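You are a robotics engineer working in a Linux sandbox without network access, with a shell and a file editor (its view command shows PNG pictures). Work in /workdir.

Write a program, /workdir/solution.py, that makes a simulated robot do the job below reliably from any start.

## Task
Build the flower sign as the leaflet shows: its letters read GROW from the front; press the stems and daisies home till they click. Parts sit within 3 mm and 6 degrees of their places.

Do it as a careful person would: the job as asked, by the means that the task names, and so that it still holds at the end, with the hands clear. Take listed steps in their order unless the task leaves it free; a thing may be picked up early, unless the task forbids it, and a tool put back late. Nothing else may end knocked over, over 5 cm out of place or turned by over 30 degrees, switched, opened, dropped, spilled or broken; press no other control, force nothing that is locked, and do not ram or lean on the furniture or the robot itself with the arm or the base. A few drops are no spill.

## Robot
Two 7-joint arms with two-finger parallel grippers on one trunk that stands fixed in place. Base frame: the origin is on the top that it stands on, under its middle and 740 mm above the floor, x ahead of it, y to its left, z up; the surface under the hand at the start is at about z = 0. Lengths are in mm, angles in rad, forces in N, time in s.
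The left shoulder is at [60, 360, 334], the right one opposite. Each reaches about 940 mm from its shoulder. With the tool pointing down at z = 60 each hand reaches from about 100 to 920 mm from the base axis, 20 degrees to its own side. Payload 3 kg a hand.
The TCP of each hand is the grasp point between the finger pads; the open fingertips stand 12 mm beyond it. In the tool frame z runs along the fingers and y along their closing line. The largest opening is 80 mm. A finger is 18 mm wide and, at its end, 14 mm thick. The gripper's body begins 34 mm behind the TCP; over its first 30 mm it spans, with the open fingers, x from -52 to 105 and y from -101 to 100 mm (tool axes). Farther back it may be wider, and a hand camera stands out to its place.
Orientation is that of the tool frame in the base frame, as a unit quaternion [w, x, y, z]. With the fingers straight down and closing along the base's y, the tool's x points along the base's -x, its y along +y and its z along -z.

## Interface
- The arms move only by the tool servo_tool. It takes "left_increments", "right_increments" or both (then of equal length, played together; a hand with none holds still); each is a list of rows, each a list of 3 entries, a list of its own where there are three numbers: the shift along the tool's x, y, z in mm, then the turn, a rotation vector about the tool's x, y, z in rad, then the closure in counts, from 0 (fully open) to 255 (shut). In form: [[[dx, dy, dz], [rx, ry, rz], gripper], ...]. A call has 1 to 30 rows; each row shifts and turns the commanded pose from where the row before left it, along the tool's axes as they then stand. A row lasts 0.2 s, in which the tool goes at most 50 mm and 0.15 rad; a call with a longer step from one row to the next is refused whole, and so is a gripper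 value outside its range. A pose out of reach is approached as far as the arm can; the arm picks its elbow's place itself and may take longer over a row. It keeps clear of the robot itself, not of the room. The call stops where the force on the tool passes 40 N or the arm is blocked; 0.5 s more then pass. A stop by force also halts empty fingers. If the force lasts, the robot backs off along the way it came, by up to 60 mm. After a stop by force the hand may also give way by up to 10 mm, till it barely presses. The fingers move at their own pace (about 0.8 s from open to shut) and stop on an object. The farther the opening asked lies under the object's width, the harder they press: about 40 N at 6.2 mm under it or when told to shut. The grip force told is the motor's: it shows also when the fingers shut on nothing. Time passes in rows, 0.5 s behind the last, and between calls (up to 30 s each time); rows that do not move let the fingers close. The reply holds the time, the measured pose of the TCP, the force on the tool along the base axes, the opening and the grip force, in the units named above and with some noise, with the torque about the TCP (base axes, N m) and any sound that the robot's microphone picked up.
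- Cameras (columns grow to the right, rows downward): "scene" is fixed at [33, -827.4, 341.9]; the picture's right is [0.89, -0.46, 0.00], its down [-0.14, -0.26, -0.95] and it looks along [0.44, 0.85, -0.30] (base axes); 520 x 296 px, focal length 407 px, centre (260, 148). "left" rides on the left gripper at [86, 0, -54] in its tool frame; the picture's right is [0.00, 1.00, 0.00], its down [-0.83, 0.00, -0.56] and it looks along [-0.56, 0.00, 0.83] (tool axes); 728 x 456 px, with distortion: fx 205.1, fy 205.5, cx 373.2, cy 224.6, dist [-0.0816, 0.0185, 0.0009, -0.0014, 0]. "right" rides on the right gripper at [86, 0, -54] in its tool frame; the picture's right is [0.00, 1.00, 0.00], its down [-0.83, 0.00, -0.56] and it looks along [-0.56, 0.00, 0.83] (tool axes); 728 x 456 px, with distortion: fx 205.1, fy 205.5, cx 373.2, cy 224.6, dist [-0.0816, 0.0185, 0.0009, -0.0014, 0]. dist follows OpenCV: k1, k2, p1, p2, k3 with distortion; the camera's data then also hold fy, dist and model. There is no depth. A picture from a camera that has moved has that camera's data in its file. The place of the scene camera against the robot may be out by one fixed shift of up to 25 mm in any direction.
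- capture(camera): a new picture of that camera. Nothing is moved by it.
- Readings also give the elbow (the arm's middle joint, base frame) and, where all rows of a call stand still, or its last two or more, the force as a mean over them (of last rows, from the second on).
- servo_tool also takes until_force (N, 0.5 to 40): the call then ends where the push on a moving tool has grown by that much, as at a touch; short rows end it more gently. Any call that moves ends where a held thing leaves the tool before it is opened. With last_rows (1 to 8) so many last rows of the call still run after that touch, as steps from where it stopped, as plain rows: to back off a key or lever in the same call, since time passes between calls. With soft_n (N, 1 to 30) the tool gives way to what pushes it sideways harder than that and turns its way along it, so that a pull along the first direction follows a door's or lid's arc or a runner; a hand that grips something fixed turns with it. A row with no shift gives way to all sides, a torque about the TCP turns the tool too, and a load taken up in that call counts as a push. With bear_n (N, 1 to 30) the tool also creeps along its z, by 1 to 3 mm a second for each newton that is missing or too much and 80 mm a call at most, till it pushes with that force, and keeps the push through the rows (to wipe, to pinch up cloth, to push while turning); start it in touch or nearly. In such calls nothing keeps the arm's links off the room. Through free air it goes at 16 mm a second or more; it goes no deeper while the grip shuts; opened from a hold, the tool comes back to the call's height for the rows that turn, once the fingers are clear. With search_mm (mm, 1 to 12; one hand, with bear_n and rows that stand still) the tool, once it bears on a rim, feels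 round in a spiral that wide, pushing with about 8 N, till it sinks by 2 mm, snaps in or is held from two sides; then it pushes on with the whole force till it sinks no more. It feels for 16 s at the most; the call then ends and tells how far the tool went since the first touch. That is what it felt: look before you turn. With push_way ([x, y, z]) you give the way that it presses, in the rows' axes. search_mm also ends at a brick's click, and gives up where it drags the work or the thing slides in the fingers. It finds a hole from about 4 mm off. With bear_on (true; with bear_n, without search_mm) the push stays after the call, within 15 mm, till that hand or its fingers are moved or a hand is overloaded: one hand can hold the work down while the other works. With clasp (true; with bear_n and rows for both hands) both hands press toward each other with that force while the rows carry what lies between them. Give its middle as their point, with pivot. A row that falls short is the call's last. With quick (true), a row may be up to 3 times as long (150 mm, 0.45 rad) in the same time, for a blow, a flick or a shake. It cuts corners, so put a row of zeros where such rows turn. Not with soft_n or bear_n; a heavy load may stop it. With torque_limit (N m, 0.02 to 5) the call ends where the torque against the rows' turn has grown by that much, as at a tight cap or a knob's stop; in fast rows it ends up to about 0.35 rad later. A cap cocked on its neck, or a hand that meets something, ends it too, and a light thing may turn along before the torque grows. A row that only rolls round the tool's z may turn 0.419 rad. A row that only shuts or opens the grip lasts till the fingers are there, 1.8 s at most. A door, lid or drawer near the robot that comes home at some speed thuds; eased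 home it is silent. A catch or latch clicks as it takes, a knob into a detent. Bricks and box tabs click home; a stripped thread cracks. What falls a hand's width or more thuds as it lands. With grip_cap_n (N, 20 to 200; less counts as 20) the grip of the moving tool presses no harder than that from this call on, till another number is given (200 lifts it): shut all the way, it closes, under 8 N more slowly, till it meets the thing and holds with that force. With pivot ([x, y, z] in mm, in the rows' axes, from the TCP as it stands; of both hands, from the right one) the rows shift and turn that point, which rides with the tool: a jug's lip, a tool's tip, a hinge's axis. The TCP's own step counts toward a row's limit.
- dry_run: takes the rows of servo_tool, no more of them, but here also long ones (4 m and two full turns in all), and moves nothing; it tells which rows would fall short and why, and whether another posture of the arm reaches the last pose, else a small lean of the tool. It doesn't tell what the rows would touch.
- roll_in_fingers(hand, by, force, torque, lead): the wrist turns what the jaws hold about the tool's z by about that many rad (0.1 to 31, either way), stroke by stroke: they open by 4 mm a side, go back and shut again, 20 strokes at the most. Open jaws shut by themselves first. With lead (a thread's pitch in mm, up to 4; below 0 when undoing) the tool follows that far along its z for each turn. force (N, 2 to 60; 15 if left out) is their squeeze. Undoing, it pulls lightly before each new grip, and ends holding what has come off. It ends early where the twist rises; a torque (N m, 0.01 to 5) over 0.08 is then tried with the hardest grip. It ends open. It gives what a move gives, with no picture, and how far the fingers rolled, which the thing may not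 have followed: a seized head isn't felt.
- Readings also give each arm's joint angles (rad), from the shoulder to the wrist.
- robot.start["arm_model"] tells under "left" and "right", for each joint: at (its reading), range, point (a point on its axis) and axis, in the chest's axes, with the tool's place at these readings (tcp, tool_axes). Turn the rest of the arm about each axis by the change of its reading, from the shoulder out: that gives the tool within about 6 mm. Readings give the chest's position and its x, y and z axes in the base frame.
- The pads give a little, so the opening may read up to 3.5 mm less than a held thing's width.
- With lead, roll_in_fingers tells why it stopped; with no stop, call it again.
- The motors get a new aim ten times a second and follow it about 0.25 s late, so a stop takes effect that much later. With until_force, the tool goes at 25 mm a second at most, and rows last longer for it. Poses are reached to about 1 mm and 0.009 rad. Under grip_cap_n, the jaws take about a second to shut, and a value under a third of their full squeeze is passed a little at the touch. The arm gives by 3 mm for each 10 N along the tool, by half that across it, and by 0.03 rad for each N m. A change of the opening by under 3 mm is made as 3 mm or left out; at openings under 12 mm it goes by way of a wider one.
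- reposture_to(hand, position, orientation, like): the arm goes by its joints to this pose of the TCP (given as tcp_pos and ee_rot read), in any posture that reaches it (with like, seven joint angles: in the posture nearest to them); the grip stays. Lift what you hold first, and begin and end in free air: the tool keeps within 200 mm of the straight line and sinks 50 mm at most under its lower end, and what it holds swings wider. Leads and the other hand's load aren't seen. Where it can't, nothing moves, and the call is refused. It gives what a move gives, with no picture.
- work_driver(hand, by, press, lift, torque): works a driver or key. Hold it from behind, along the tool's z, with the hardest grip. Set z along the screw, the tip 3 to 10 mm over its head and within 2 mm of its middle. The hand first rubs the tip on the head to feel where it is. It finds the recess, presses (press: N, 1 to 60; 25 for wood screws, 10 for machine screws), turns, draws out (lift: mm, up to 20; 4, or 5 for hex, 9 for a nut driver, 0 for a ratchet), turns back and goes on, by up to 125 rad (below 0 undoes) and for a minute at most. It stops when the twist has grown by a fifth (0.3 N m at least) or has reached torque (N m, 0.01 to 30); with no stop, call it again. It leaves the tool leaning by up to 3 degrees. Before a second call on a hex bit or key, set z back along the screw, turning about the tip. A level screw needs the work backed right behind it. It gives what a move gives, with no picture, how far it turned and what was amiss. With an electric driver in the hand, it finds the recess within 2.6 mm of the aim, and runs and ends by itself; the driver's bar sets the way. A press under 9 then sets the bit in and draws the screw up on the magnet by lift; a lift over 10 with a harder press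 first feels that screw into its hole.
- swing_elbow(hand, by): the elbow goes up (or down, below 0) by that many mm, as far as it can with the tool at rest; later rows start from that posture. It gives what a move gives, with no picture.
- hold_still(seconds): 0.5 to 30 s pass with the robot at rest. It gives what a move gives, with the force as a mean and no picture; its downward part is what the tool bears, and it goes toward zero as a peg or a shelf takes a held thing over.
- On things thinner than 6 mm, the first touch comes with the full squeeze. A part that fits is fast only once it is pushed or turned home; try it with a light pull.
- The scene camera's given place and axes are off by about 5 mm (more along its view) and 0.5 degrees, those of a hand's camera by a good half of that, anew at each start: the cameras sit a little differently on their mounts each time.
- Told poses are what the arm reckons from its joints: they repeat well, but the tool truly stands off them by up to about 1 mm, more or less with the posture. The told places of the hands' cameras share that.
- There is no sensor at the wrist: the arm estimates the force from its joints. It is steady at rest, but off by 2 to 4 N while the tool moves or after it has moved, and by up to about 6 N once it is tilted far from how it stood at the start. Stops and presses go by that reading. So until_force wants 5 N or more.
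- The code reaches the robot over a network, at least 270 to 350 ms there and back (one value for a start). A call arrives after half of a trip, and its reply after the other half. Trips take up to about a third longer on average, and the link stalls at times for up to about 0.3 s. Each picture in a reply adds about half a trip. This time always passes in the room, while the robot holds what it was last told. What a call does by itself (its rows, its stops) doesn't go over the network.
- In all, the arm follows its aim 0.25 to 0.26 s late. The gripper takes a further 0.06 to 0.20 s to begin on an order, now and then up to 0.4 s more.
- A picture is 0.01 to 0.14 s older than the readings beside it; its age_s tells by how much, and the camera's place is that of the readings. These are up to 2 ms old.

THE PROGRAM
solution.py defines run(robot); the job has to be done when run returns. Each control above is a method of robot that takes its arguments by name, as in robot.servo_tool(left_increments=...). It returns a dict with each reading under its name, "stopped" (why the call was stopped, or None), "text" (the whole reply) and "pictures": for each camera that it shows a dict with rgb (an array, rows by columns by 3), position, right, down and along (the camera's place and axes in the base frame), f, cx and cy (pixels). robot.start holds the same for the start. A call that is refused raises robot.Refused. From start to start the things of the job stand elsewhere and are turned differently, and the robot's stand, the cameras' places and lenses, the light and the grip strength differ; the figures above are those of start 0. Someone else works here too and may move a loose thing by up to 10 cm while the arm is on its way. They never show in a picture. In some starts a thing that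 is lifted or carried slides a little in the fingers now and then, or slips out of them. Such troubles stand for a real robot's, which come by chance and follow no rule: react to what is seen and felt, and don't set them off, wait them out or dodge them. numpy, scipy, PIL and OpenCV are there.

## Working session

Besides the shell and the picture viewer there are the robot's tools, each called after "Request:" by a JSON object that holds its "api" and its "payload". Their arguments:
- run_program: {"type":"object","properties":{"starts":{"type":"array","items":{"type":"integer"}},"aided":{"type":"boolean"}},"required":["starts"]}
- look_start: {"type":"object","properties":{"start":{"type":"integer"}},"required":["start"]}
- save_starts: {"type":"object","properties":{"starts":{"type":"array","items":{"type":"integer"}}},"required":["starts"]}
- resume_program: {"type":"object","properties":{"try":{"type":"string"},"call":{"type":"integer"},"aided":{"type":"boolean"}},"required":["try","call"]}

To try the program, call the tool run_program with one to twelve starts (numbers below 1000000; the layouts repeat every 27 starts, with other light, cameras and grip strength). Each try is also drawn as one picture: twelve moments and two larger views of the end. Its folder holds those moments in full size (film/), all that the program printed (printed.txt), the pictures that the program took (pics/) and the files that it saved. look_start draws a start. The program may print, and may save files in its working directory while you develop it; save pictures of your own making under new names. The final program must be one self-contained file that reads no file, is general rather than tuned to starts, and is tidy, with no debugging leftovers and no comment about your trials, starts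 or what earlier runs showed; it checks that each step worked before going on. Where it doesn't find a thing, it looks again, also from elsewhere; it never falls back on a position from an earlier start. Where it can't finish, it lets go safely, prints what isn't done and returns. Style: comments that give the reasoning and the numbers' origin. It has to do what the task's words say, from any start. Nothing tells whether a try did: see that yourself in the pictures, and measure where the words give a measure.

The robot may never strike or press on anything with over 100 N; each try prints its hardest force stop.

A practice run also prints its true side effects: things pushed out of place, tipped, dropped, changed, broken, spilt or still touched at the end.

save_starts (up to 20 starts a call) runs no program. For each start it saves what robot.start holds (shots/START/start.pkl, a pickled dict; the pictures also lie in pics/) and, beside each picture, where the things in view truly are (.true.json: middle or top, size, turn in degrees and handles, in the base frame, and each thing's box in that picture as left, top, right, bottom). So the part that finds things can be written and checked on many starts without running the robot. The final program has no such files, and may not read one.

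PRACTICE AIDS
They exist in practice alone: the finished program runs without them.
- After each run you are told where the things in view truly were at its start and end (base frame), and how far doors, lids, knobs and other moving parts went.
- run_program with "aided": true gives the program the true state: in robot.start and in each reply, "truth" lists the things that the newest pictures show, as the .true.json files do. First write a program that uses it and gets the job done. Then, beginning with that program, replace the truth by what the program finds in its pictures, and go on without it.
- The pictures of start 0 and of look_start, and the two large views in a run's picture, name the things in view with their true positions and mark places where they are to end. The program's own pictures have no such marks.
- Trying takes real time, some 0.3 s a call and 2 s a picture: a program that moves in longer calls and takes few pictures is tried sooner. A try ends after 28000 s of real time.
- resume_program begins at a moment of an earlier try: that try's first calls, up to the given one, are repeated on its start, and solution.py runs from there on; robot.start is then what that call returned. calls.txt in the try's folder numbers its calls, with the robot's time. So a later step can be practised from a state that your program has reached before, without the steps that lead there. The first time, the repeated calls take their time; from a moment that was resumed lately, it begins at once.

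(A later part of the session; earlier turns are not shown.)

```bash
cd /workdir; cat src/35_shapes.py src/40_kit.py
```

```text
# --------------------------------------------------------------------------------------------
# Shapes, for comparing with pictures. A loft is a row of rings of points, closed at both ends,
# with a colour for the first end, for each span between rings and for the last end.
# --------------------------------------------------------------------------------------------

# Colours as the logs of red / green and blue / green, against grey; read off pictures of the kit.
# Shade and glare move a colour toward grey, so it spreads along that way more than across it.
COLOURS = {"table": (-0.16, 0.22), "blue": (-0.29, 0.28), "green": (-0.37, -0.14), "leaf": (-0.47, -0.42),
           "pink": (0.37, 0.12), "purple": (0.25, 0.46), "yellow": (0.11, -0.58), "amber": (0.21, -0.82),
           "wood": (0.25, -0.28), "clay": (0.54, -0.30), "white": (0.01, -0.01), "dark": (0.24, -0.10)}
# The pictures blur colour more than brightness: what thin or small patches may be taken for.
BLURS_INTO = {"leaf": {"green": 1.0, "yellow": 0.6}, "amber": {"yellow": 1.0, "wood": 0.6}, "clay": {"dark": 0.4, "pink": 0.3},
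               "wood": {"yellow": 0.3, "clay": 0.3}}
COLOUR_NUMBER = {name: i for i, name in enumerate(COLOURS)}
HUES = unit(np.array(list(COLOURS.values()), np.float32))
DEPTHS = norm(np.array(list(COLOURS.values()), np.float32))
SPREAD_ALONG = np.where(np.array(list(COLOURS)) == "table", 0.05, 0.06 + 0.1 * DEPTHS).astype(np.float32)
SPREAD_ACROSS = np.where(np.isin(list(COLOURS), ("table", "blue")), 0.03, 0.045 + 0.03 * DEPTHS).astype(np.float32)
PROBES = 100


def loft(rings, *colours):
    return np.array(rings, float), list(colours) if len(colours) > 1 else list(colours) * (len(rings) + 1)


def moved(pose, body):
    return apply(pose, body[0]), body[1]


def lathe(profile, *colours, sides=32):
    """A round body from points (r, z)."""
    return loft([(spins(sides) @ [r, 0, z, 1])[:, :3] for r, z in profile], *colours)


def block(x0, x1, y0, y1, z0, z1, *colours):
    return loft([[(x0, y0, z), (x1, y0, z), (x1, y1, z), (x0, y1, z)] for z in (z0, z1)], *colours)


def stroke(sections, colour):
    """A letter's stroke from its sections, each an outer and an inner point (x, z, x, z)."""
    y = LETTER_DEPTH / 2
    return loft([[(a, -y, b), (a, y, b), (c, y, d), (c, -y, d)] for a, b, c, d in sections], colour)


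def bend(x, z, first, last):
    """Sections round a corner, from and to so many degrees: 20 mm outer radius, 16 mm of stroke."""
    return [(x + 20 * np.cos(a), z + 20 * np.sin(a), x + 4 * np.cos(a), z + 4 * np.sin(a))
            for a in np.radians(np.linspace(first, last, 7))]


class Shape:
    """Triangles, points along the edges that may show as lines, and probes spread over the skin.

    On an angular shape the light also brings out sharp edges between faces of one colour.
    """

    def __init__(self, *lofts, angular=False):
        self.angular = angular
        corners, faces, colours = [], [], []
        for rings, names in lofts:
            number = len(corners) + np.arange(rings[..., 0].size).reshape(rings.shape[:2])
            beside = np.roll(number, -1, axis=1)
            spans = [np.column_stack([np.full(len(number[0]) - 2, number[0, 0]), number[0, 2:], number[0, 1:-1]])]
            spans += [np.concatenate([np.column_stack([a, b, d]), np.column_stack([a, d, c])])
                      for a, b, c, d in zip(number, beside, number[1:], beside[1:])]
            spans += [(spans[0] + number[-1, 0] - number[0, 0])[:, ::-1]]
            corners += list(rings.reshape(-1, 3))
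            inside_out = np.linalg.det(np.array(corners)[np.concatenate(spans)]).sum() < 0
            for span, name in zip(spans, names):
                faces += list(span[:, ::-1] if inside_out else span)
                colours += [COLOUR_NUMBER[name]] * len(span)
        corners, faces = np.array(corners), np.array(faces)
        self.triangles = corners[faces]
        self.colours = np.array(colours)
        areas = np.cross(self.triangles[:, 1] - self.triangles[:, 0], self.triangles[:, 2] - self.triangles[:, 0]) / 2
        self.normals = unit(areas)
        self.middle = (corners.min(axis=0) + corners.max(axis=0)) / 2
        self.radius = norm(corners - self.middle).max()

        sides = np.sort(np.stack([faces, np.roll(faces, 1, axis=1)], axis=2).reshape(-1, 2), axis=1)
        order = np.lexsort(sides.T)
        ends, pairs = corners[sides[order[::2]]], order.reshape(-1, 2) // 3
        bent = (dot(*self.normals[pairs.T]) < 0.999) | np.not_equal(*self.colours[pairs.T])
        ends, pairs = ends[bent], pairs[bent]
        counts = np.ceil(norm(ends[:, 1] - ends[:, 0]) / max(1.0, self.radius / 100) + 1e-6).astype(int)
        self.line_faces = np.repeat(pairs, counts, axis=0)
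        self.line_steps = np.repeat((ends[:, 1] - ends[:, 0]) / counts[:, None], counts, axis=0)
        along = np.concatenate([np.arange(count) + 0.5 for count in counts])[:, None]
        self.line_points = np.repeat(ends[:, 0], counts, axis=0) + along * self.line_steps

        share = np.cumsum(norm(areas))
        self.probe_faces = np.searchsorted(share, (np.arange(PROBES) + 0.5) / PROBES * share[-1])
        mix = np.random.default_rng(0).dirichlet(np.ones(3), PROBES)
        self.probes = (mix[:, None] @ self.triangles[self.probe_faces])[:, 0]

    def differ(self, a, b):
        """Whether the faces of these numbers look different."""
        return (self.colours[a] != self.colours[b]) | (self.angular & (dot(self.normals[a], self.normals[b]) < 0.6))

    def first_hits(self, eye, rays):
        """For each unit ray from the eye the face that it meets first (-1: none) and how far off."""
        facing = np.nonzero(dot(self.normals, eye - self.triangles[:, 0]) > 0)[0]
        spokes = (self.triangles[facing] - eye).astype(np.float32)
        walls = np.cross(spokes, np.roll(spokes, 1, axis=1))
        rays = rays.astype(np.float32)
        inside = (rays @ walls[:, 0].T >= 0) & (rays @ walls[:, 1].T >= 0) & (rays @ walls[:, 2].T >= 0)
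        ray, face = np.nonzero(inside)
        normals = self.normals[facing[face]]
        far = dot(spokes[face, 0], normals) / np.minimum(dot(rays[ray], normals), -1e-9)
        order = np.argsort(-far)  # so that the nearest is written last
        hits, ranges = np.full(len(rays), -1), np.full(len(rays), np.inf)
        hits[ray[order]], ranges[ray[order]] = facing[face[order]], far[order]
        return hits, ranges


# --------------------------------------------------------------------------------------------
# The kit, measured from calibrated pictures. Every frame has z up and its origin at the bottom
# middle (of a letter's body, not its tenons). On plinth and letters x runs the way GROW reads.
# --------------------------------------------------------------------------------------------

PLINTH_TOP = 28.0
STEM_FOOT = 13.0  # height of the floor of a stem's hole
STEM_RADIUS, TIP_RADIUS, TIP_LENGTH = 4.0, 3.0, 8.0
TENON = 11.0
LETTER_HEIGHT, LETTER_DEPTH = 75.0, 18.0
POT_HEIGHT = 28.0
HOLDER_TOP, HOLDER_PLATE = 21.0, 8.0  # the heights at which letters and stems stand in their holders

# A grasp: the tool's pose in the part's frame, the part's width there, and how awkward it is.
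Grasp = namedtuple("Grasp", "pose width cost")


def grasps_at(point, width, leans, cost=0.0, spin=0.0):
    """Grasps from above that close along y and lean by so many degrees, the camera's side up."""
    return [Grasp(shift(*point) @ turn(spin * Z) @ turn(np.radians(lean) * Y) @ DOWN, width, cost) for lean in leans]


class Thing:
    """Something on the table, with the boxes that hold it and its pose once that is known.

    Its twins are turns that change its looks only in the details; its rests are the ways it can
    stand or lie, each free to be shifted and turned on the table.
    """

    def __init__(self, name, solids, shape, twins=spins(1)):
        self.name, self.solids, self.shape, self.twins = name, solids, shape, twins
        self.rests = [np.eye(4)]
        self.pose = None
        self.last_place = None  # where it was when it was lost from sight

    def middle(self):
        return apply(self.pose, self.shape.middle)

    def lose(self):
        if self.pose is not None:
            self.last_place, self.pose = self.middle(), None

    def tipped(self, *turns):
        """Rests on the table after these turns, each given in degrees."""
        poses = [turn(np.radians(degrees)) for degrees in turns]
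        return [shift(z=-apply(pose, self.shape.triangles)[..., 2].min()) @ pose for pose in poses]


class Part(Thing):
    """A thing to fit. Its seat is its place in the plinth's frame; spins leave it looking the same."""

    def __init__(self, name, kind, solids, shape, seat, grasps, spin_count, entry):
        super().__init__(name, solids, shape)
        self.kind, self.seat, self.grasps, self.spins = kind, seat, grasps, spins(spin_count)
        self.entry = entry  # how far over its seat the part first meets what it goes into or onto
        self.fitted = False
        self.facing_known = True


# For each letter: its middle on the plinth, its half width, its colour, its tenons' middles and
# half length, its strokes, and the points (x, z, cost) where the pads can lie on both its faces.
RING = bend(9, 55, 0, 90) + bend(-9, 55, 90, 180) + bend(-9, 20, 180, 270) + bend(9, 20, 270, 360)
LETTERS = {
    "G": (-108.0, 29.0, "green", [0], 10, [[(29, 51, 13, 51)] + RING + [(29, 42, 13, 42)], [(0, 27, 0, 42), (14, 27, 14, 42)]],
          [(0, 66, 0)]),
    "R": (-40.5, 27.5, "pink", [-19.5, 19.5], 6,
          [[(-27.5, 0, -12, 0), (-27.5, 75, -12, 75)], [(27.5, 0, 10, 0), (15, 31, -3, 31)],
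           [(-13, 75, -13, 59)] + bend(7.5, 55, 90, 0) + bend(7.5, 47, 0, -90) + [(-13, 27, -13, 43)]], [(0, 66, 0)]),
    "O": (28.0, 29.0, "yellow", [0], 10, [RING + RING[:1]], [(0, 66, 0)]),
    "W": (103.0, 37.5, "blue", [-17, 17], 6,
          [np.array(sections) * [way, 1, way, 1] for way in (1, -1)
           for sections in ([(25, 0, 9, 0), (37.5, 75, 22, 75)], [(25, 0, 9, 0), (8.5, 52, -8.5, 52)])],
          [(0, 46, 0), (28, 64, 0.5), (-28, 64, 0.5)])}


def letter(name):
    x, half_width, colour, tenons, half_tenon, strokes, holds = LETTERS[name]
    symmetric = name in "OW"
    grasps = []
    for spin in [0] if symmetric else [0, np.pi]:
        for gx, gz, cost in holds:
            grasps += grasps_at((gx, 0, gz), LETTER_DEPTH, (0, 12, -12, 24, -24, 35, -35, 45, 55), cost, spin)
        if half_width < 30:  # by its upright sides, which lets the hand lean the other way
            grasps += grasps_at((0, 0, 50), 2 * half_width, (0, 15, -15, 30, -30, 45), 0.8, spin + np.pi / 2)
    shape = Shape(*[stroke(sections, colour) for sections in strokes],
                  *[block(t - half_tenon, t + half_tenon, -4.5, 4.5, -TENON, 0, "wood") for t in tenons], angular=True)
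    solids = boxes((-half_width, half_width, -9, 9, -TENON, LETTER_HEIGHT))
    part = Part(name, "letter", solids, shape, shift(x, 0, PLINTH_TOP), grasps, 2 if symmetric else 1, TENON)
    part.twins = spins(1 if symmetric else 2)
    part.rests = [shift(z=HOLDER_TOP)] + part.tipped(90 * X, -90 * X, 90 * Y, -90 * Y, 180 * X)
    return part


def stem(name, x, length):
    # 20 mm under the top the pads are on the green part, and the palm is 14 mm over the tip.
    grasps = grasps_at((0, 0, length - 20), 2 * STEM_RADIUS, range(-30, 61, 15))
    neck = length - TIP_LENGTH
    shape = Shape(lathe([(STEM_RADIUS, 0), (STEM_RADIUS, neck), (TIP_RADIUS, neck), (TIP_RADIUS, length)],
                        "leaf", "leaf", "leaf", "wood", "wood", sides=16))
    part = Part(name, "stem", boxes((-4, 4, -4, 4, 0, length)), shape, shift(x, 0, STEM_FOOT), grasps, 24,
                PLINTH_TOP - STEM_FOOT)
    part.length = length
    part.rests = [shift(z=HOLDER_PLATE)] + part.tipped(90 * X)
    return part


def pot(name, on):
    grasps = grasps_at((0, 0, 25), 35.0, (-15, 0, 15, 30)) + grasps_at((4.2, 0, 28.2), 35.0, (45,))
    shape = Shape(lathe([(11.5, 0), (15.3, 19), (17.2, 19), (17.5, POT_HEIGHT), (15, POT_HEIGHT), (5, POT_HEIGHT)],
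                        "clay", "clay", "clay", "clay", "clay", "dark", "dark"))
    part = Part(name, "pot", boxes((-17, 17, -17, 17, 0, POT_HEIGHT)), shape, shift(on.seat[0, 3], 0, PLINTH_TOP), grasps,
                24, STEM_FOOT + on.length - PLINTH_TOP)
    part.rests += part.tipped(78 * X, 180 * X)
    return part


def daisy(colour, on):
    grasps = grasps_at((0, 0, 15), 46.0, (0,)) + grasps_at((0, 0, 17), 46.0, (-15, 15, 30, 45))
    petal = lathe([(1.8, 4), (3.9, 10), (4.9, 15), (3.8, 19.9), (0.9, 23.4)], colour, sides=8)
    petal = moved(shift(z=14.1) @ np.diag([1, 1, 0.9, 1]) @ turn(np.pi / 2 * Y), petal)
    shape = Shape(lathe([(6.3, 0), (6.3, 11)], "leaf", sides=12), lathe([(6.1, 16.6), (4.9, 17.8), (2.4, 18.6)], "amber", sides=16),
                  *[moved(spin, petal) for spin in spins(10)])
    part = Part(colour + " daisy", "daisy", boxes((-22, 22, -22, 22, 0, 18.5)), shape,
                on.seat @ shift(z=on.length - TIP_LENGTH), grasps, 20, TIP_LENGTH)
    part.twins = spins(30)[:3]
    part.rests += part.tipped(38 * X, 180 * X)
    return part


def plinth():
    top = PLINTH_TOP
    slots = [block(x + t - half - 0.5, x + t + half + 0.5, -4.85, 4.85, top, top + 0.02, "dark")
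             for x, _, _, tenons, half, _, _ in LETTERS.values() for t in tenons]
    holes = [moved(shift(x), lathe([(4.3, top), (4.3, top + 0.02)], "dark", sides=16)) for x in (-175, 175)]
    span = (-205, 205, -45, 45, 0, top)
    return Thing("plinth", boxes(span), Shape(block(*span, "wood"), *slots, *holes, angular=True), spins(2))


def letter_holder():
    """A board with two grooves for the tenons."""
    rails = [block(-90, 90, y0, y1, 0, HOLDER_TOP, "wood") for y0, y1 in ((-55, -40.3), (-29.7, 29.7), (40.3, 55))]
    return Thing("letter holder", boxes((-90, 90, -55, 55, 0, HOLDER_TOP)),
                 Shape(*rails, block(-90, 90, -41, 41, 0, 9, "wood"), angular=True))


def flower_holder():
    """A plate with a bar that has holes for the stems, and two pegs."""
    spans = [(-75, 75, -55, 25, 0, HOLDER_PLATE), (-75, 75, 25, 55, 0, 28),
             (-44.5, -39.5, -30.5, -25.5, 8, 28), (39.5, 44.5, -30.5, -25.5, 8, 28)]
    return Thing("flower holder", boxes(*spans), Shape(*[block(*span, "wood") for span in spans], angular=True), spins(2))


def leaflet():
    """Its board rises at 60 degrees to 265 mm; its stand is 40 mm deep behind that."""
    board = shift(y=-97) @ turn(np.radians(60) * X)
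    solids = np.concatenate([board @ boxes((-210, 210, 0, 306, -30, 0)), boxes((-210, 210, 56, 97, 0, 265))])
    return Thing("leaflet", solids, Shape(moved(board, block(-210, 210, 0, 306, -2, 0, "white"))))


class Kit:
    def __init__(self):
        self.plinth, self.leaflet = plinth(), leaflet()
        self.letter_holder, self.flower_holder = letter_holder(), flower_holder()
        self.letters = [letter(name) for name in LETTERS]
        self.stems = [stem("long stem", -175.0, 133.0), stem("short stem", 175.0, 98.0)]
        self.pots = [pot("pot for the long stem", self.stems[0]), pot("pot for the short stem", self.stems[1])]
        self.daisies = [daisy("white", self.stems[0]), daisy("purple", self.stems[1])]
        self.parts = self.letters + self.stems + self.pots + self.daisies  # in the leaflet's order
        self.things = [self.plinth, self.letter_holder, self.flower_holder, self.leaflet] + self.parts

    def solids(self, but=()):
        return [thing.pose @ thing.solids for thing in self.things if thing.pose is not None and thing not in but]
```

```bash
cd /workdir; cat src/50_reach.py src/60_arm.py src/65_view.py
```

```text
# --------------------------------------------------------------------------------------------
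# Choosing postures and the ways between them.
# --------------------------------------------------------------------------------------------

JOINT_MARGIN = 0.05  # rad kept from a joint's end
# A station: the tool's pose at the work, and the free pose and posture from which it goes there.
Station = namedtuple("Station", "cost choice work hover posture")


def posture_cost(side, postures):
    """Low for joints well inside their ranges and an elbow that is up."""
    cramped = np.maximum(0, 1 - joint_room(postures) / 0.45) ** 2
    elbow = link_frames(side, postures)[:, 4, 2, 3]
    # With the wrist bent past straight the joints run fast, and getting there takes long.
    bent_back = np.clip((0.25 - postures[:, 5]) / 0.25, 0, 1)
    return cramped.sum(axis=1) + np.maximum(0, 600 - elbow) / 400 + 0.4 * bent_back


def best_station(room, works, hovers, costs, hand, load, now):
    """The best of several straight ways from a hover pose to a work pose, or None.

    The hand's gaps to the things are the caller's business. Postures are tried in the order of
    their cost, a few at a time, as checking one takes far longer than finding it.
    """
    if not len(works):
        return None
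    postures, choice = postures_for(room.side, works)
    cost = costs[choice] + posture_cost(room.side, postures) + 0.04 * norm(postures - now)
    order = np.argsort(cost)
    order = order[joint_room(postures[order]).min(axis=1) > JOINT_MARGIN]
    best = None
    for batch in np.split(order, [n for n in (12, 48, 150, 400, 800, 1600) if n < len(order)]):
        if not len(batch) or best is not None and cost[batch[0]] > best.cost - 0.1:
            break
        slack = room.arm_slack(postures[batch], hand)
        batch, slack = batch[slack > 0], slack[slack > 0]
        way, cramp = postures[batch], 0 * slack
        for part in (0.5, 1.0):
            if not len(batch):
                break
            way, arrived = follow(room.side, way, (1 - part) * works[choice[batch]] + part * hovers[choice[batch]])
            slack = np.minimum(slack, room.arm_slack(way, np.concatenate([hand, load])))
            cramp = np.maximum(cramp, posture_cost(room.side, way) - posture_cost(room.side, postures[batch]))
            keep = arrived & (slack > 0) & (joint_room(way).min(axis=1) > JOINT_MARGIN)
            batch, way, slack, cramp = batch[keep], way[keep], slack[keep], cramp[keep]
        if len(batch):
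            total = cost[batch] + cramp + np.maximum(0, 1 - slack / 20)
            i = np.argmin(total)
            if best is None or total[i] < best.cost:
                k = choice[batch[i]]
                best = Station(total[i], k, works[k], hovers[k], way[i])
    return best


SWEEP = np.array([750, 750, 550, 550, 280, 330, 130.0])  # about how many mm the hand goes for a radian of each joint


def joint_line(a, b):
    return np.linspace(a, b, int(norm((b - a) * SWEEP) / 16) + 2)


def joint_way(room, start, goal, hand):
    """Postures, joined by straight lines in the joints, that lead clear of everything; or None.

    The shortest way through a cloud of postures is checked leg by leg, and blocked legs are
    struck out until a way is left. Ends that are a little tight themselves are put up with.
    """
    ends = np.array([start, goal])
    floor = min(0.0, room.travel_slack(ends, hand).min() - 1)

    def is_clear(postures):
        # Away from its ends the hand gives things a wider berth: they are known less well there.
        extra = np.minimum(0.15 * norm((postures[:, None] - ends) * SWEEP).min(axis=1), 20)
        return room.travel_slack(postures, hand, extra) > floor

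    tools = link_frames(room.side, ends)[:, 8]
    nodes = np.concatenate([ends] + [follow(room.side, ends, shift(z=up) @ tools)[0] for up in (70, 160)])
    random, checked = np.random.default_rng(0), {}
    for spread in (0.0, 0.35, 0.6, 1.0):
        if spread:
            cloud = start + random.random((80, 1)) * (goal - start) + spread * random.normal(size=(80, 7))
            nodes = np.concatenate([nodes, np.clip(cloud, LOWEST + 0.1, HIGHEST - 0.1)])
        usable = is_clear(nodes) & (joint_room(nodes).min(axis=1) > 0)
        usable[:2] = True
        lengths = (norm((nodes[:, None] - nodes) * SWEEP) + 150) * np.outer(usable, usable)  # 0: no leg
        for _ in range(60):
            for leg, clear in checked.items():
                lengths[leg] *= clear
            came_from = dijkstra(lengths, indices=1, return_predecessors=True)[1]
            if came_from[0] < 0:
                break
            way = [0]
            while way[-1] != 1:
                way.append(came_from[way[-1]])
            for i, j in zip(way, way[1:]):
                if (i, j) not in checked:
                    line = joint_line(nodes[i], nodes[j])
                    checked[i, j] = checked[j, i] = is_clear(line[::5]).all() and is_clear(line).all()
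                if not checked[i, j]:
                    break
            else:
                return nodes[way]
    return None


def short_legs(side, a, b):
    """Splits a leg till the tool stays well within what reposture_to allows (200 mm aside, 50 down)."""
    track = link_frames(side, np.linspace(a, b, 15))[:, 8][:, :3, 3]
    aside = norm(track - np.linspace(track[0], track[-1], 15)).max()
    if aside < 150 and track[:, 2].min() > min(track[0, 2], track[-1, 2]) - 35:
        return [b]
    return short_legs(side, a, (a + b) / 2) + short_legs(side, (a + b) / 2, b)


# --------------------------------------------------------------------------------------------
# One arm: its readings and its moves.
# --------------------------------------------------------------------------------------------

class Arm:
    def __init__(self, robot, side):
        self.robot, self.side = robot, side
        self.closure = 0
        self.part = None  # what the fingers hold
        self.hold = None  # its pose in the tool frame
        self.camera_error = np.eye(4)  # from where the camera is told to be to where it is
        self.cast = np.array([0.08, -0.06])  # the chroma of grey in its pictures
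        self.read(robot.start)

    def read(self, reply):
        w, x, y, z = reply[self.side + "_ee_rot"]
        self.pose = shift(*reply[self.side + "_tcp_pos"]) @ turn(Rotation.from_quat([x, y, z, w]).as_rotvec())
        self.posture = np.array(reply[self.side + "_joint angles"], float)
        self.opening = reply[self.side + "_grip_width"]
        self.force = np.array(reply[self.side + "_contact_force"], float)
        return reply

    def boxes(self):
        load = [] if self.part is None else [self.hold @ self.part.solids]
        return np.concatenate([hand_boxes(self.opening)] + load)

    def rows(self, poses, step=40.0):
        """Rows for straight moves through the poses, from where the tool is measured to be."""
        rows, here = [], self.pose
        for pose in poses:
            distance, angle = apart(here, pose)
            count = int(max(distance / step, angle / 0.12)) + 1
            for part in 1 / np.arange(count, 0, -1):
                there = between(here, pose, part)
                change = inv(here) @ there
                rows.append([change[:3, 3].tolist(), turn_vector(change).tolist(), self.closure])
                here = there
        return rows

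    def still(self, count):
        return [[[0.0] * 3, [0.0] * 3, self.closure]] * count

    def play(self, rows, **options):
        for first in range(0, len(rows), 30):
            reply = self.read(self.robot.servo_tool(**{self.side + "_increments": rows[first:first + 30]}, **options))
            if reply["stopped"]:
                break
        return reply

    def move(self, *poses, step=40.0, **options):
        return self.play(self.rows(poses, step), **options)

    def can_move(self, *poses):
        rows = self.rows(poses, 15.0)
        reply = self.robot.dry_run(**{self.side + "_increments": rows if len(rows) <= 30 else self.rows(poses)})
        return not any("fall short" in key for key in reply)

    def grip(self, opening):
        self.closure = int(round(255 * (1 - opening / 80)))
        return self.play(self.still(1))

    def reposture(self, posture, halvings=4):
        """Goes straight in the joints. The robot takes on short legs where it refuses long ones."""
        pose = tool_pose(self.side, posture)
        x, y, z, w = Rotation.from_matrix(pose[:3, :3]).as_quat()
        try:
            reply = self.read(self.robot.reposture_to(hand=self.side, position=pose[:3, 3].tolist(),
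                                                      orientation=[w, x, y, z], like=posture.tolist()))
        except self.robot.Refused as refusal:
            if not halvings:
                raise Trouble(f"the {self.side} arm's move was refused: {refusal}")
            self.reposture((self.posture + posture) / 2, halvings - 1)
            self.reposture(posture, halvings - 1)
            return
        if reply["stopped"]:
            raise Trouble(f"the {self.side} arm was stopped on its way: {reply['stopped']}")


# --------------------------------------------------------------------------------------------
# Pictures.
# --------------------------------------------------------------------------------------------

def box_ranges(eye, rays, solids):
    """How far each unit ray goes till it meets one of the boxes."""
    to_box = inv(solids)[:, :3]
    start, way = (to_box @ [*eye, 1])[..., None], to_box[..., :3] @ rays.T + 1e-12
    enter, leave = ((-np.sign(way) - start) / way).max(axis=1), ((np.sign(way) - start) / way).min(axis=1)
    return np.where((enter < leave) & (enter > 0), enter, np.inf).min(axis=0, initial=np.inf)


def ball_ranges(eye, rays, balls):
    along = rays @ (balls[:, :3] - eye).T
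    chord = balls[:, 3] ** 2 - norm(balls[:, :3] - eye) ** 2 + along ** 2
    return np.where((chord > 0) & (along > 0), along - np.sqrt(np.abs(chord)), np.inf).min(axis=1)


def sample(image, pixels):
    flat = pixels.reshape(len(pixels), -1, 2).astype(np.float32)
    values = cv2.remap(image, flat, None, cv2.INTER_LINEAR, borderMode=cv2.BORDER_REPLICATE)
    return values.reshape(pixels.shape[:-1] + image.shape[2:])


def chroma(rgb):
    logs = np.log(rgb + 8)  # the 8 keeps the grain of dark places from counting
    return logs[..., ::2] - logs[..., 1:2]


class View:
    """A picture from a hand's camera, with the robot as it then stood."""

    def __init__(self, picture, arm, arms):
        self.arm, self.tool, self.opening = arm, arm.pose, arm.opening
        self.rgb = picture["rgb"].astype(np.float32)
        axes = np.column_stack([picture["right"], picture["down"], picture["along"]])
        self.told = shift(*picture["position"]) @ turn(Rotation.from_matrix(axes).as_rotvec())
        self.focal = np.array([picture["f"], picture["fy"]])
        self.centre = np.array([picture["cx"], picture["cy"]])
        self.distortion = picture["dist"]
        self.size = np.array(self.rgb.shape[1::-1])
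        self.balls = np.concatenate([limb_balls(a.side, link_frames(a.side, a.posture))[0, LINK <= (5 if a is arm else 7)]
                                     for a in arms]) + [0, 0, 0, 10]
        self.solids = np.concatenate([FIXED[1:], FEET, arm.pose @ hand_boxes(arm.opening)[[0, 5, 6, 7, 8]]]
                                     + [a.pose @ hand_boxes(a.opening) for a in arms if a is not arm])
        self.balance()

    def balance(self):
        """Takes the exposure from the table top, and the camera's colour cast from it and the wood.

        Glare moves those two colours opposite ways, so it cancels in their mean.
        """
        pixels = np.stack(np.meshgrid(np.arange(4, self.size[0], 5), np.arange(4, 300, 5)), axis=-1).reshape(-1, 2)
        rays, eye = self.rays(pixels), self.pose[:3, 3]
        spots = eye - rays * eye[2] / np.minimum(rays[:, 2:], -1e-3)
        rgb = self.rgb[pixels[:, 1], pixels[:, 0]]
        casts = chroma(rgb) - np.array([COLOURS["table"], COLOURS["wood"]])[:, None]
        table, wood = (norm(spots - [280, 0, 0]) < 600) & (norm(casts - self.arm.cast) < 0.17)
        self.brightness = np.median(rgb[table if table.sum() > 200 else ...].max(axis=1))
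        if table.sum() > 800 and wood.sum() > 80:
            self.arm.cast = (np.median(casts[0, table], axis=0) + np.median(casts[1, wood], axis=0)) / 2
        self.cast = self.arm.cast.astype(np.float32)

    def chances(self, rgb):
        """For each pixel value the chance of each of the COLOURS."""
        tint = chroma(rgb) - self.cast
        along, across = tint @ HUES.T - DEPTHS, tint @ (HUES[:, ::-1] * np.float32([1, -1])).T
        off = (along / SPREAD_ALONG) ** 2 + (across / SPREAD_ACROSS) ** 2
        odds = (1 + off / 8) ** -5 / (SPREAD_ALONG * SPREAD_ACROSS)
        light = rgb.max(axis=-1) / self.brightness
        odds[..., COLOUR_NUMBER["dark"]] /= 1 + (light / 0.75) ** 8
        chances = odds / (odds.sum(axis=-1, keepdims=True) + 0.5)
        chances[..., COLOUR_NUMBER["white"]] *= 1 - 1 / (1 + (light / 0.8) ** 6)
        for name, likes in BLURS_INTO.items():
            chances[..., COLOUR_NUMBER[name]] += sum(share * chances[..., COLOUR_NUMBER[like]] for like, share in likes.items())
        return chances

    def colour_maps(self):
        return np.moveaxis(200 * self.chances(cv2.GaussianBlur(self.rgb, (0, 0), 0.6)), 2, 0).astype(np.uint8)

    @property
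    def pose(self):
        return self.told @ self.arm.camera_error

    def distort(self, flat):
        k1, k2, p1, p2, k3 = self.distortion
        x, y = flat[..., 0], flat[..., 1]
        r = x * x + y * y
        gain = 1 + r * (k1 + r * (k2 + r * k3)) + 2 * (p1 * y + p2 * x)
        return np.stack([x * gain + p2 * r, y * gain + p1 * r], axis=-1)

    def pixels(self, points):
        """Where points show; those behind the camera fall far outside the picture."""
        local = apply(inv(self.pose), points)
        return self.distort(np.clip(local[..., :2] / np.maximum(local[..., 2:], 1e-3), -5, 5)) * self.focal + self.centre

    def rays(self, pixels):
        flat = aim = (pixels - self.centre) / self.focal
        for _ in range(12):
            flat = flat + 0.7 * (aim - self.distort(flat))
        return unit(np.concatenate([flat, np.ones_like(flat[..., :1])], axis=-1)) @ self.pose[:3, :3].T

    def frames(self, pixels, border=4):
        return np.all((pixels > border) & (pixels < self.size - 1 - border), axis=-1)

    def free_range(self, rays, solids):
        eye = self.pose[:3, 3]
        return np.minimum(box_ranges(eye, rays, np.concatenate([self.solids, *solids])), ball_ranges(eye, rays, self.balls))

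    def coarse_sight(self):
        """The rays through every third pixel, and how far the robot lets them go."""
        pixels = np.stack(np.meshgrid(*[np.arange(1, size, 3) for size in self.size]), axis=-1)
        rays = self.rays(pixels)
        return rays, np.array([self.free_range(row, []) for row in rays])

    def range_map(self, solids):
        rays, ranges = self.coarse_sight
        for solid in solids:
            ranges = np.minimum(ranges, box_ranges(self.pose[:3, 3], rays.reshape(-1, 3), solid).reshape(ranges.shape))
        return cv2.resize(np.minimum(ranges, 1e4).astype(np.float32), tuple(self.size), interpolation=cv2.INTER_NEAREST)


# Points on the lines that a shape should show: where they are on it, the direction across the
# line in the picture, and the colours' numbers behind and ahead in that direction (-1: background).
Lines = namedtuple("Lines", "view points across behind ahead")


def lines_of(shape, pose, view, solids, most=240):
    """The shape's outline and colour borders, as far as the robot and the solids leave them in view."""
    eye = apply(inv(pose), view.pose[:3, 3])
    facing = dot(shape.normals, eye - shape.triangles[:, 0]) > 0
    a, b = shape.line_faces.T
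    shown = (facing[a] != facing[b]) | (facing[a] & shape.differ(a, b))
    points = shape.line_points[shown]
    pixels = view.pixels(apply(pose, points))
    steps = view.pixels(apply(pose, points + shape.line_steps[shown])) - pixels
    run = np.cumsum(np.append(0, np.minimum(norm(steps), 10) * view.frames(pixels)))[1:]
    total = run.max(initial=0)
    chosen = np.unique(np.searchsorted(run, np.arange(0.5, total, max(1.5, total / most))))
    points, pixels, across = points[chosen], pixels[chosen], unit(steps[chosen]) @ [[0, -1], [1, 0]]
    ranges = norm(points - eye)
    good = np.ones(len(points), bool)
    faces, near = [], []
    for side in (-1, 1):
        face, far = shape.first_hits(eye, view.rays(pixels + 0.6 * side * across) @ pose[:3, :3])
        good &= far > 0.9 * ranges
        good &= view.free_range(view.rays(pixels + 1.5 * side * across), solids) > ranges - 1 - 0.015 * ranges
        faces.append(face)
        near.append(far < 1.1 * ranges)
    good &= (near[0] | near[1]) & (shape.differ(*faces) | (np.minimum(*faces) < 0))
    return Lines(view, points[good], across[good], *np.append(shape.colours, -1)[np.array(faces)[:, good]])
```

```bash
cd /workdir; cat src/70_fit.py src/72_search.py src/75_sight.py
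```

```text
# --------------------------------------------------------------------------------------------
# Fitting shapes to pictures. A twist is a small shift and turn (six numbers) in some frame.
# --------------------------------------------------------------------------------------------

STEP = 0.5  # px between samples across a line
# How far a told tool pose is off from one posture to the next: "up to about 1 mm".
POSTURE_ERROR = np.array([0.6, 0.6, 0.6, 0.0015, 0.0015, 0.0015])
# How far a camera is off its mount: "a good half" of 5 mm and 0.5 degrees, and more along its view.
MOUNT_ERROR = np.array([3.0, 3.0, 5.0, 0.008, 0.008, 0.008])


def twisted(twist):
    return shift(*twist[:3]) @ turn(twist[3:])


def twist_of(pose):
    return np.append(pose[:3, 3], turn_vector(pose))


def find_edges(lines, pose, reach):
    """For each point of the lines: how many px across it the picture shows its edge, and how plainly.

    An edge is a steep change that has the right colours on its two sides.
    """
    view, across = lines.view, lines.across[:, None]
    offsets = np.arange(-reach - 4, reach + 4.01, STEP)
    track = view.pixels(apply(pose, lines.points))[:, None] + offsets[:, None] * across
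    rgb = sum(sample(view.rgb, track + aside * across @ [[0, 1], [-1, 0]]) for aside in (-1, 0, 1)) / 3
    light = rgb.mean(axis=2)
    slope = norm(np.roll(rgb, -1, axis=1) - np.roll(rgb, 1, axis=1)) / (light.mean(axis=1, keepdims=True) + 20)
    chances = view.chances(rgb)
    behind, ahead = (chances[np.arange(len(rgb)), :, colour] for colour in (lines.behind, lines.ahead))
    behind, ahead = (np.where(colour[:, None] < 0, 1 - 0.7 * other, own)
                     for colour, own, other in ((lines.behind, behind, ahead), (lines.ahead, ahead, behind)))
    behind, ahead = ((np.roll(chance, 3 * way, axis=1) + np.roll(chance, 6 * way, axis=1)) / 2
                     for chance, way in ((behind, 1), (ahead, -1)))
    # A hole is told by being darker than what is round it.
    darkening = np.clip(8 * np.log((np.roll(light, 2, axis=1) + 8) / (np.roll(light, -2, axis=1) + 8)), -1, 1)
    behind = np.where(lines.behind[:, None] == COLOUR_NUMBER["dark"], np.maximum(-darkening, 0), behind)
    ahead = np.where(lines.ahead[:, None] == COLOUR_NUMBER["dark"], np.maximum(darkening, 0), ahead)
    peaks = (slope >= np.roll(slope, 1, axis=1)) & (slope >= np.roll(slope, -1, axis=1)) & (np.abs(offsets) <= reach)
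    plain = peaks * slope / (slope + 0.1) * (0.1 + 0.9 * behind) * (0.1 + 0.9 * ahead)
    best = np.argmax(plain / (1 + (offsets / reach) ** 2), axis=1)
    near = np.clip(best[:, None] + np.arange(-2, 3), 0, len(offsets) - 1)
    weights = np.take_along_axis(slope, near, axis=1) ** 2 + 1e-9
    weights -= 0.9 * weights.min(axis=1, keepdims=True)
    return dot(weights, offsets[near]) / weights.sum(axis=1), plain[np.arange(len(rgb)), best]


def edge_rates(lines, pose, frame):
    """By how many px each point moves across its line for a twist of the shape in that frame."""
    points = apply(pose, lines.points)
    pixels = lines.view.pixels(points + 0.1 * np.vstack([np.zeros(3), frame[:3, :3].T])[:, None])
    pull = dot(pixels[1:] - pixels[0], lines.across).T / 0.1
    return np.hstack([pull, np.cross(apply(inv(frame), points), pull)])


def solve_twists(equations, spreads, offsets, scale):
    """The twists that best meet the edges, are small against their spreads and undo the offsets.

    Each equation stands for one picture: rates for the twists, rates for the error of the arm's
    posture (None if that doesn't enter), the edges' offsets and their weights. Edges that
    disagree by much more than the scale lose their say. Returns the twists and their spreads.
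    """
    count = len(spreads)
    spreads = np.concatenate([spreads] + [POSTURE_ERROR] * len(equations))
    rates = []
    for i, (shared, own, _, _) in enumerate(equations):
        rates.append(np.pad(shared, ((0, 0), (0, len(spreads) - count))))
        if own is not None:
            rates[-1][:, count + 6 * i:count + 6 * i + 6] = own
    rates = np.concatenate(rates) * spreads
    misses, weights = (np.concatenate([equation[k] for equation in equations]) for k in (2, 3))
    prior = -np.pad(offsets, (0, len(spreads) - count)) / spreads
    twists = np.zeros(len(spreads))
    for width in (3 * scale, 1.5 * scale, scale, scale):
        # Neighbouring points err alike, so each counts as if it were good to about 1 px only.
        weighted = rates.T * weights / (1 + ((misses - rates @ twists) / width) ** 2) ** 2 / max(1, scale ** 2)
        spread = np.linalg.inv(weighted @ rates + np.eye(len(spreads)))
        twists = spread @ (weighted @ misses + prior)
    return (twists * spreads)[:count], (np.sqrt(np.diag(spread)) * spreads)[:count]


# A fit: the pose, the share of the lines that the pictures confirm, how many px of line that is
# out of, and how uncertain the pose is.
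Fit = namedtuple("Fit", "pose match length spread")


def fit(shape, pose, views, solids, spreads, reaches=(6, 3, 2), frame=None, held=False):
    """Moves a shape till its lines lie on the pictures' edges; spreads say how far it may go.

    The spreads count in the frame, which is level at the shape's origin if none is given.
    """
    frame = on_table(*pose[:2, 3], 0, pose[2, 3]) if frame is None else frame
    start, spread, match, length = pose, np.array(spreads, float), 0.0, 0.0
    for reach in reaches:
        seen = [lines for lines in (lines_of(shape, pose, view, solids) for view in views) if len(lines.points) > 3]
        if not seen:
            return Fit(pose, 0.0, 0.0, spread)
        edges = [find_edges(lines, pose, reach) for lines in seen]
        rates = [edge_rates(lines, pose, frame) for lines in seen]
        twist, spread = solve_twists([(rate, None if held else edge_rates(lines, pose, lines.view.tool), *edge)
                                      for lines, rate, edge in zip(seen, rates, edges)],
                                     spreads, twist_of(inv(frame) @ pose @ inv(start) @ frame), 0.3 + reach / 6)
        pose = frame @ twisted(twist) @ inv(frame) @ pose
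        agreement = np.concatenate([plain / (1 + ((miss - rate @ twist) / 1.2) ** 4) for rate, (miss, plain) in zip(rates, edges)])
        match, length = agreement.mean(), len(agreement)
    return Fit(pose, match, length, spread)


def pad_lines(view):
    """The borders of the dark finger pads that the camera sees, in the tool frame."""
    x, y, back, tip = 9.4, view.opening / 2 + 9.3, -5.7, 8.6  # measured on calibrated pictures
    corners = np.array([(x, y - 7, tip), (x, y, tip), (x, y, back), (-x, y, back), (-x, y - 7, back)])
    points = np.linspace(corners[:-1], corners[1:], 12)[2:-2].reshape(-1, 3)
    steps = np.tile(unit(np.diff(corners, axis=0)), (8, 1))
    points, steps = np.vstack([points, points * [1, -1, 1]]), np.vstack([steps, steps * [-1, 1, -1]])
    along = unit(view.pixels(apply(view.tool, points + steps)) - view.pixels(apply(view.tool, points)))
    return Lines(view, points, along @ [[0, -1], [1, 0]], np.full(len(points), COLOUR_NUMBER["dark"]), np.full(len(points), -1))


def calibrate(arms, views, kit, things, reaches):
    """Finds where the cameras truly sit, and with that anew where the things stand on the table.

    The pads are near and tell mostly a camera's shift; the things are far and tell its turn.
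    """
    spreads = np.concatenate([MOUNT_ERROR] * len(arms) + [[20, 20, 1e-3, 1e-6, 1e-6, 0.2]] * len(things))
    for reach in reaches:
        equations = []
        frames = [shift(*thing.pose[:3, 3]) for thing in things]
        for view in views:
            targets = [(lines_of(thing.shape, thing.pose, view, kit.solids(but=[thing])), thing.pose) for thing in things]
            parts = []
            for k, (lines, pose) in enumerate(targets + [(pad_lines(view), view.tool)] * (view.opening > 70)):
                if len(lines.points) > 3:
                    rates = np.zeros((len(lines.points), len(arms) + len(things), 6))
                    rates[:, arms.index(view.arm)] = -edge_rates(lines, pose, view.pose)
                    if k < len(things):
                        rates[:, len(arms) + k] = edge_rates(lines, pose, frames[k])
                    parts.append((rates.reshape(len(rates), -1), edge_rates(lines, pose, view.tool) * (k < len(things)),
                                  *find_edges(lines, pose, reach)))
            if parts:
                equations.append([np.concatenate(column) for column in zip(*parts)])
        offsets = np.concatenate([twist_of(arm.camera_error) for arm in arms] + [np.zeros(6 * len(things))])
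        twists, spread = (values.reshape(-1, 6) for values in solve_twists(equations, spreads, offsets, 0.3 + reach / 6))
        for arm, twist in zip(arms, twists):
            arm.camera_error = arm.camera_error @ twisted(twist)
        for thing, frame, twist in zip(things, frames, twists[len(arms):]):
            thing.pose = frame @ twisted(twist) @ inv(frame) @ thing.pose
    return spread[:len(arms)]


def scattered(poses, middle, spreads, random):
    """The poses, each shifted and turned about the shape's middle at random by about so much."""
    twists = random.normal(size=(len(poses), 6)) * spreads
    turns = Rotation.from_rotvec(twists[:, 3:]).as_matrix()
    moved_poses = poses.copy()
    moved_poses[:, :3, :3] = turns @ poses[:, :3, :3]
    moved_poses[:, :3, 3] += twists[:, :3] + (poses[:, :3, :3] - moved_poses[:, :3, :3]) @ middle
    return moved_poses


class ColourSearch:
    """Looks for the poses at which a shape's main colour shows in the pictures."""

    def __init__(self, shape, views, solids):
        self.shape, self.views, self.random = shape, views, np.random.default_rng(0)
        colours = shape.colours[shape.probe_faces]
        colour = np.bincount(colours).argmax()
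        self.probes, self.normals = shape.probes[colours == colour], shape.normals[shape.probe_faces[colours == colour]]
        self.ranges = [view.range_map(solids) for view in views]
        self.evidence = []
        for view in views:
            # A wide stretch of the colour, such as the floor or the table top, counts for nothing.
            shown = view.colour_maps[colour].astype(np.float32) / 200
            width = int(3.5 * shape.radius * view.focal[0] / max(view.pose[2, 3], 100))
            self.evidence.append(shown - 0.25 - 0.75 * cv2.blur(shown, (width, width)))

    def seeds(self, rests, count):
        """Poses, each one of the rests turned and shifted on the table, with a probe on a likely pixel."""
        found = []
        for view, evidence, ranges in zip(self.views, self.evidence, self.ranges):
            likely = np.argwhere(evidence > 0.1)
            rows, columns = likely[self.random.integers(len(likely), size=count if len(likely) else 0)].T
            poses = spins(360)[self.random.integers(360, size=len(rows))] @ self.random.choice(rests, len(rows))
            probes = (poses[:, :3, :3] @ self.random.choice(self.probes, len(rows))[..., None])[..., 0] + poses[:, :3, 3]
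            rays, eye = view.rays(np.column_stack([columns, rows])), view.pose[:3, 3]
            far = (probes[:, 2] - eye[2]) / np.minimum(rays[:, 2], -1e-3)
            poses[:, :2, 3] += (eye + far[:, None] * rays - probes)[:, :2]
            found.append(poses[(far > 0) & (far < ranges[rows, columns])])
        return np.concatenate(found)

    def scores(self, poses):
        points = self.probes @ poses[:, :3, :3].transpose(0, 2, 1) + poses[:, None, :3, 3]
        normals = self.normals @ poses[:, :3, :3].transpose(0, 2, 1)
        total = np.zeros(len(poses))
        for view, evidence, ranges in zip(self.views, self.evidence, self.ranges):
            to_eye, pixels = view.pose[:3, 3] - points, view.pixels(points)
            far = norm(to_eye)
            weights = np.maximum(0, dot(normals, to_eye)) / far ** 2
            total += np.sum(weights * sample(evidence, pixels) * view.frames(pixels) * (far < sample(ranges, pixels) + 3), axis=1)
        return total

    def distinct(self, poses, scores, count):
        """The best poses that put the shape at clearly different places."""
        order = np.argsort(-scores)[:400]
        order = order[scores[order] > 0]
        marks = self.probes[::7] @ poses[order, :3, :3].transpose(0, 2, 1) + poses[order, None, :3, 3]
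        middles, sizes = marks.mean(axis=1), marks.std(axis=1)
        open_ones, chosen = np.ones(len(order), bool), []
        while open_ones.any() and len(chosen) < count:
            i = np.argmax(open_ones)
            chosen.append(order[i])
            open_ones &= norm(middles - middles[i]) + 2 * norm(sizes - sizes[i]) > 0.2 * self.shape.radius + 2
        return poses[chosen]

    def climb(self, poses, freedom, count):
        """The best few poses near the given ones, by random steps that get shorter."""
        size = self.shape.radius * np.array([1, 1, 1, *[1.5 / self.shape.radius] * 3]) * freedom
        for keep, step in ((4 * count, 0.2), (4 * count, 0.12), (2 * count, 0.08), (2 * count, 0.05), (count, 0.03), (count, 0.02)):
            poses = self.distinct(poses, self.scores(poses), keep) if len(poses) else poses
            if not len(poses):
                break
            trials = np.concatenate([poses[None], [scattered(poses, self.shape.middle, step * size, self.random) for _ in range(24)]])
            best = self.scores(trials.reshape(-1, 4, 4)).reshape(len(trials), -1).argmax(axis=0)
            poses = trials[best, np.arange(len(poses))]
        return poses


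# --------------------------------------------------------------------------------------------
# Knowing where the things are.
# --------------------------------------------------------------------------------------------

# A true pose has a match of 0.3 to 0.7, as not every edge has contrast; a wrong one under 0.2.
FOUND = 0.24
FLAT = np.array([1.0, 1, 0, 0, 0, 1])
RESTING = np.array([8, 8, 0.3, 0.015, 0.015, 0.2])  # a part leans a little in its holder
STANDING = np.array([8, 8, 0.01, 1e-4, 1e-4, 0.2])
ANYHOW = np.array([8, 8, 8, 0.3, 0.3, 0.3])


class Sight:
    def __init__(self, kit, arms):
        self.kit, self.arms = kit, arms

    def solids(self, but):
        for arm in self.arms:
            if arm.part is not None:
                arm.part.pose = arm.pose @ arm.hold
        return self.kit.solids(but=[but])

    def fit(self, thing, pose, views, spreads, reaches=(8, 4, 2)):
        return fit(thing.shape, pose, views, self.solids(thing), spreads, reaches)

    def is_taken(self, thing, poses):
        """Whether each pose would put the thing's middle into something else."""
        middles = np.column_stack([poses[:, :3] @ [*thing.shape.middle, 1], np.zeros(len(poses))])
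        return ball_gaps(middles, np.concatenate([FEET, FIXED[1:], *self.solids(thing)])).min(axis=0) < 2

    def find(self, thing, views, rests, near=None, radius=np.inf):
        """The best fit that the pictures offer for the thing, or None. Its own pose is not used."""
        search = ColourSearch(thing.shape, views, self.solids(thing))
        seeds = search.seeds(np.array(rests), 900)
        middles = seeds[:, :3] @ [*thing.shape.middle, 1]
        on_top = (middles[:, 0] > -130) & (middles[:, 0] < 720) & (np.abs(middles[:, 1]) < 1000)
        seeds = seeds[on_top & ~self.is_taken(thing, seeds) & (near is None or norm((middles - near)[:, :2]) < radius)]
        is_part = isinstance(thing, Part)
        best = Fit(None, 0.0, 0, None)
        for freedom, spreads in ((FLAT, RESTING), (np.ones(6), ANYHOW)) if is_part else ((FLAT, STANDING),):
            for pose in search.climb(seeds, freedom, 4):
                for twin in thing.twins:
                    found = self.fit(thing, pose @ twin, views, spreads)
                    found = found._replace(match=found.match * min(1, found.length / 60) * (0.88 if freedom.all() else 1))
                    if found.match > best.match and not self.is_taken(thing, found.pose[None])[0]:
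                        best = found
            if best.match > 0.38:
                break
        return best if best.match > FOUND else None

    def find_lost(self, views, fallen):
        """Looks for all that has no pose, the plainest things first. Parts may have fallen, or not."""
        kit = self.kit
        in_holder = {kit.letter_holder: kit.letters[:3], kit.flower_holder: kit.stems}
        for thing in [kit.leaflet, kit.plinth, *kit.letters[:3], *kit.stems, *in_holder, kit.letters[3], *kit.pots, *kit.daisies]:
            if thing.pose is not None:
                continue
            near, radius = thing.last_place, np.inf if isinstance(thing, Part) else 150
            contents = [part.middle() for part in in_holder.get(thing, []) if part.pose is not None and not part.fitted]
            if near is None and contents:
                near, radius = np.mean(contents, axis=0), 75
            elif near is None and thing in in_holder:
                continue  # one holder looks too much like the other
            elif thing is kit.letters[3] and not fallen:  # its blue is nearly that of the table
                if kit.letter_holder.pose is None:
                    continue
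                near, radius = kit.letter_holder.middle(), 90
            found = self.find(thing, views, thing.rests if fallen else thing.rests[:1], near, radius)
            if found:
                thing.pose = found.pose
                if thing is kit.plinth:
                    calibrate(self.arms, views, kit, [thing], (16, 10, 6, 3, 2, 2))
                elif thing in kit.letters:
                    thing.facing_known = len(thing.twins) == 1
```

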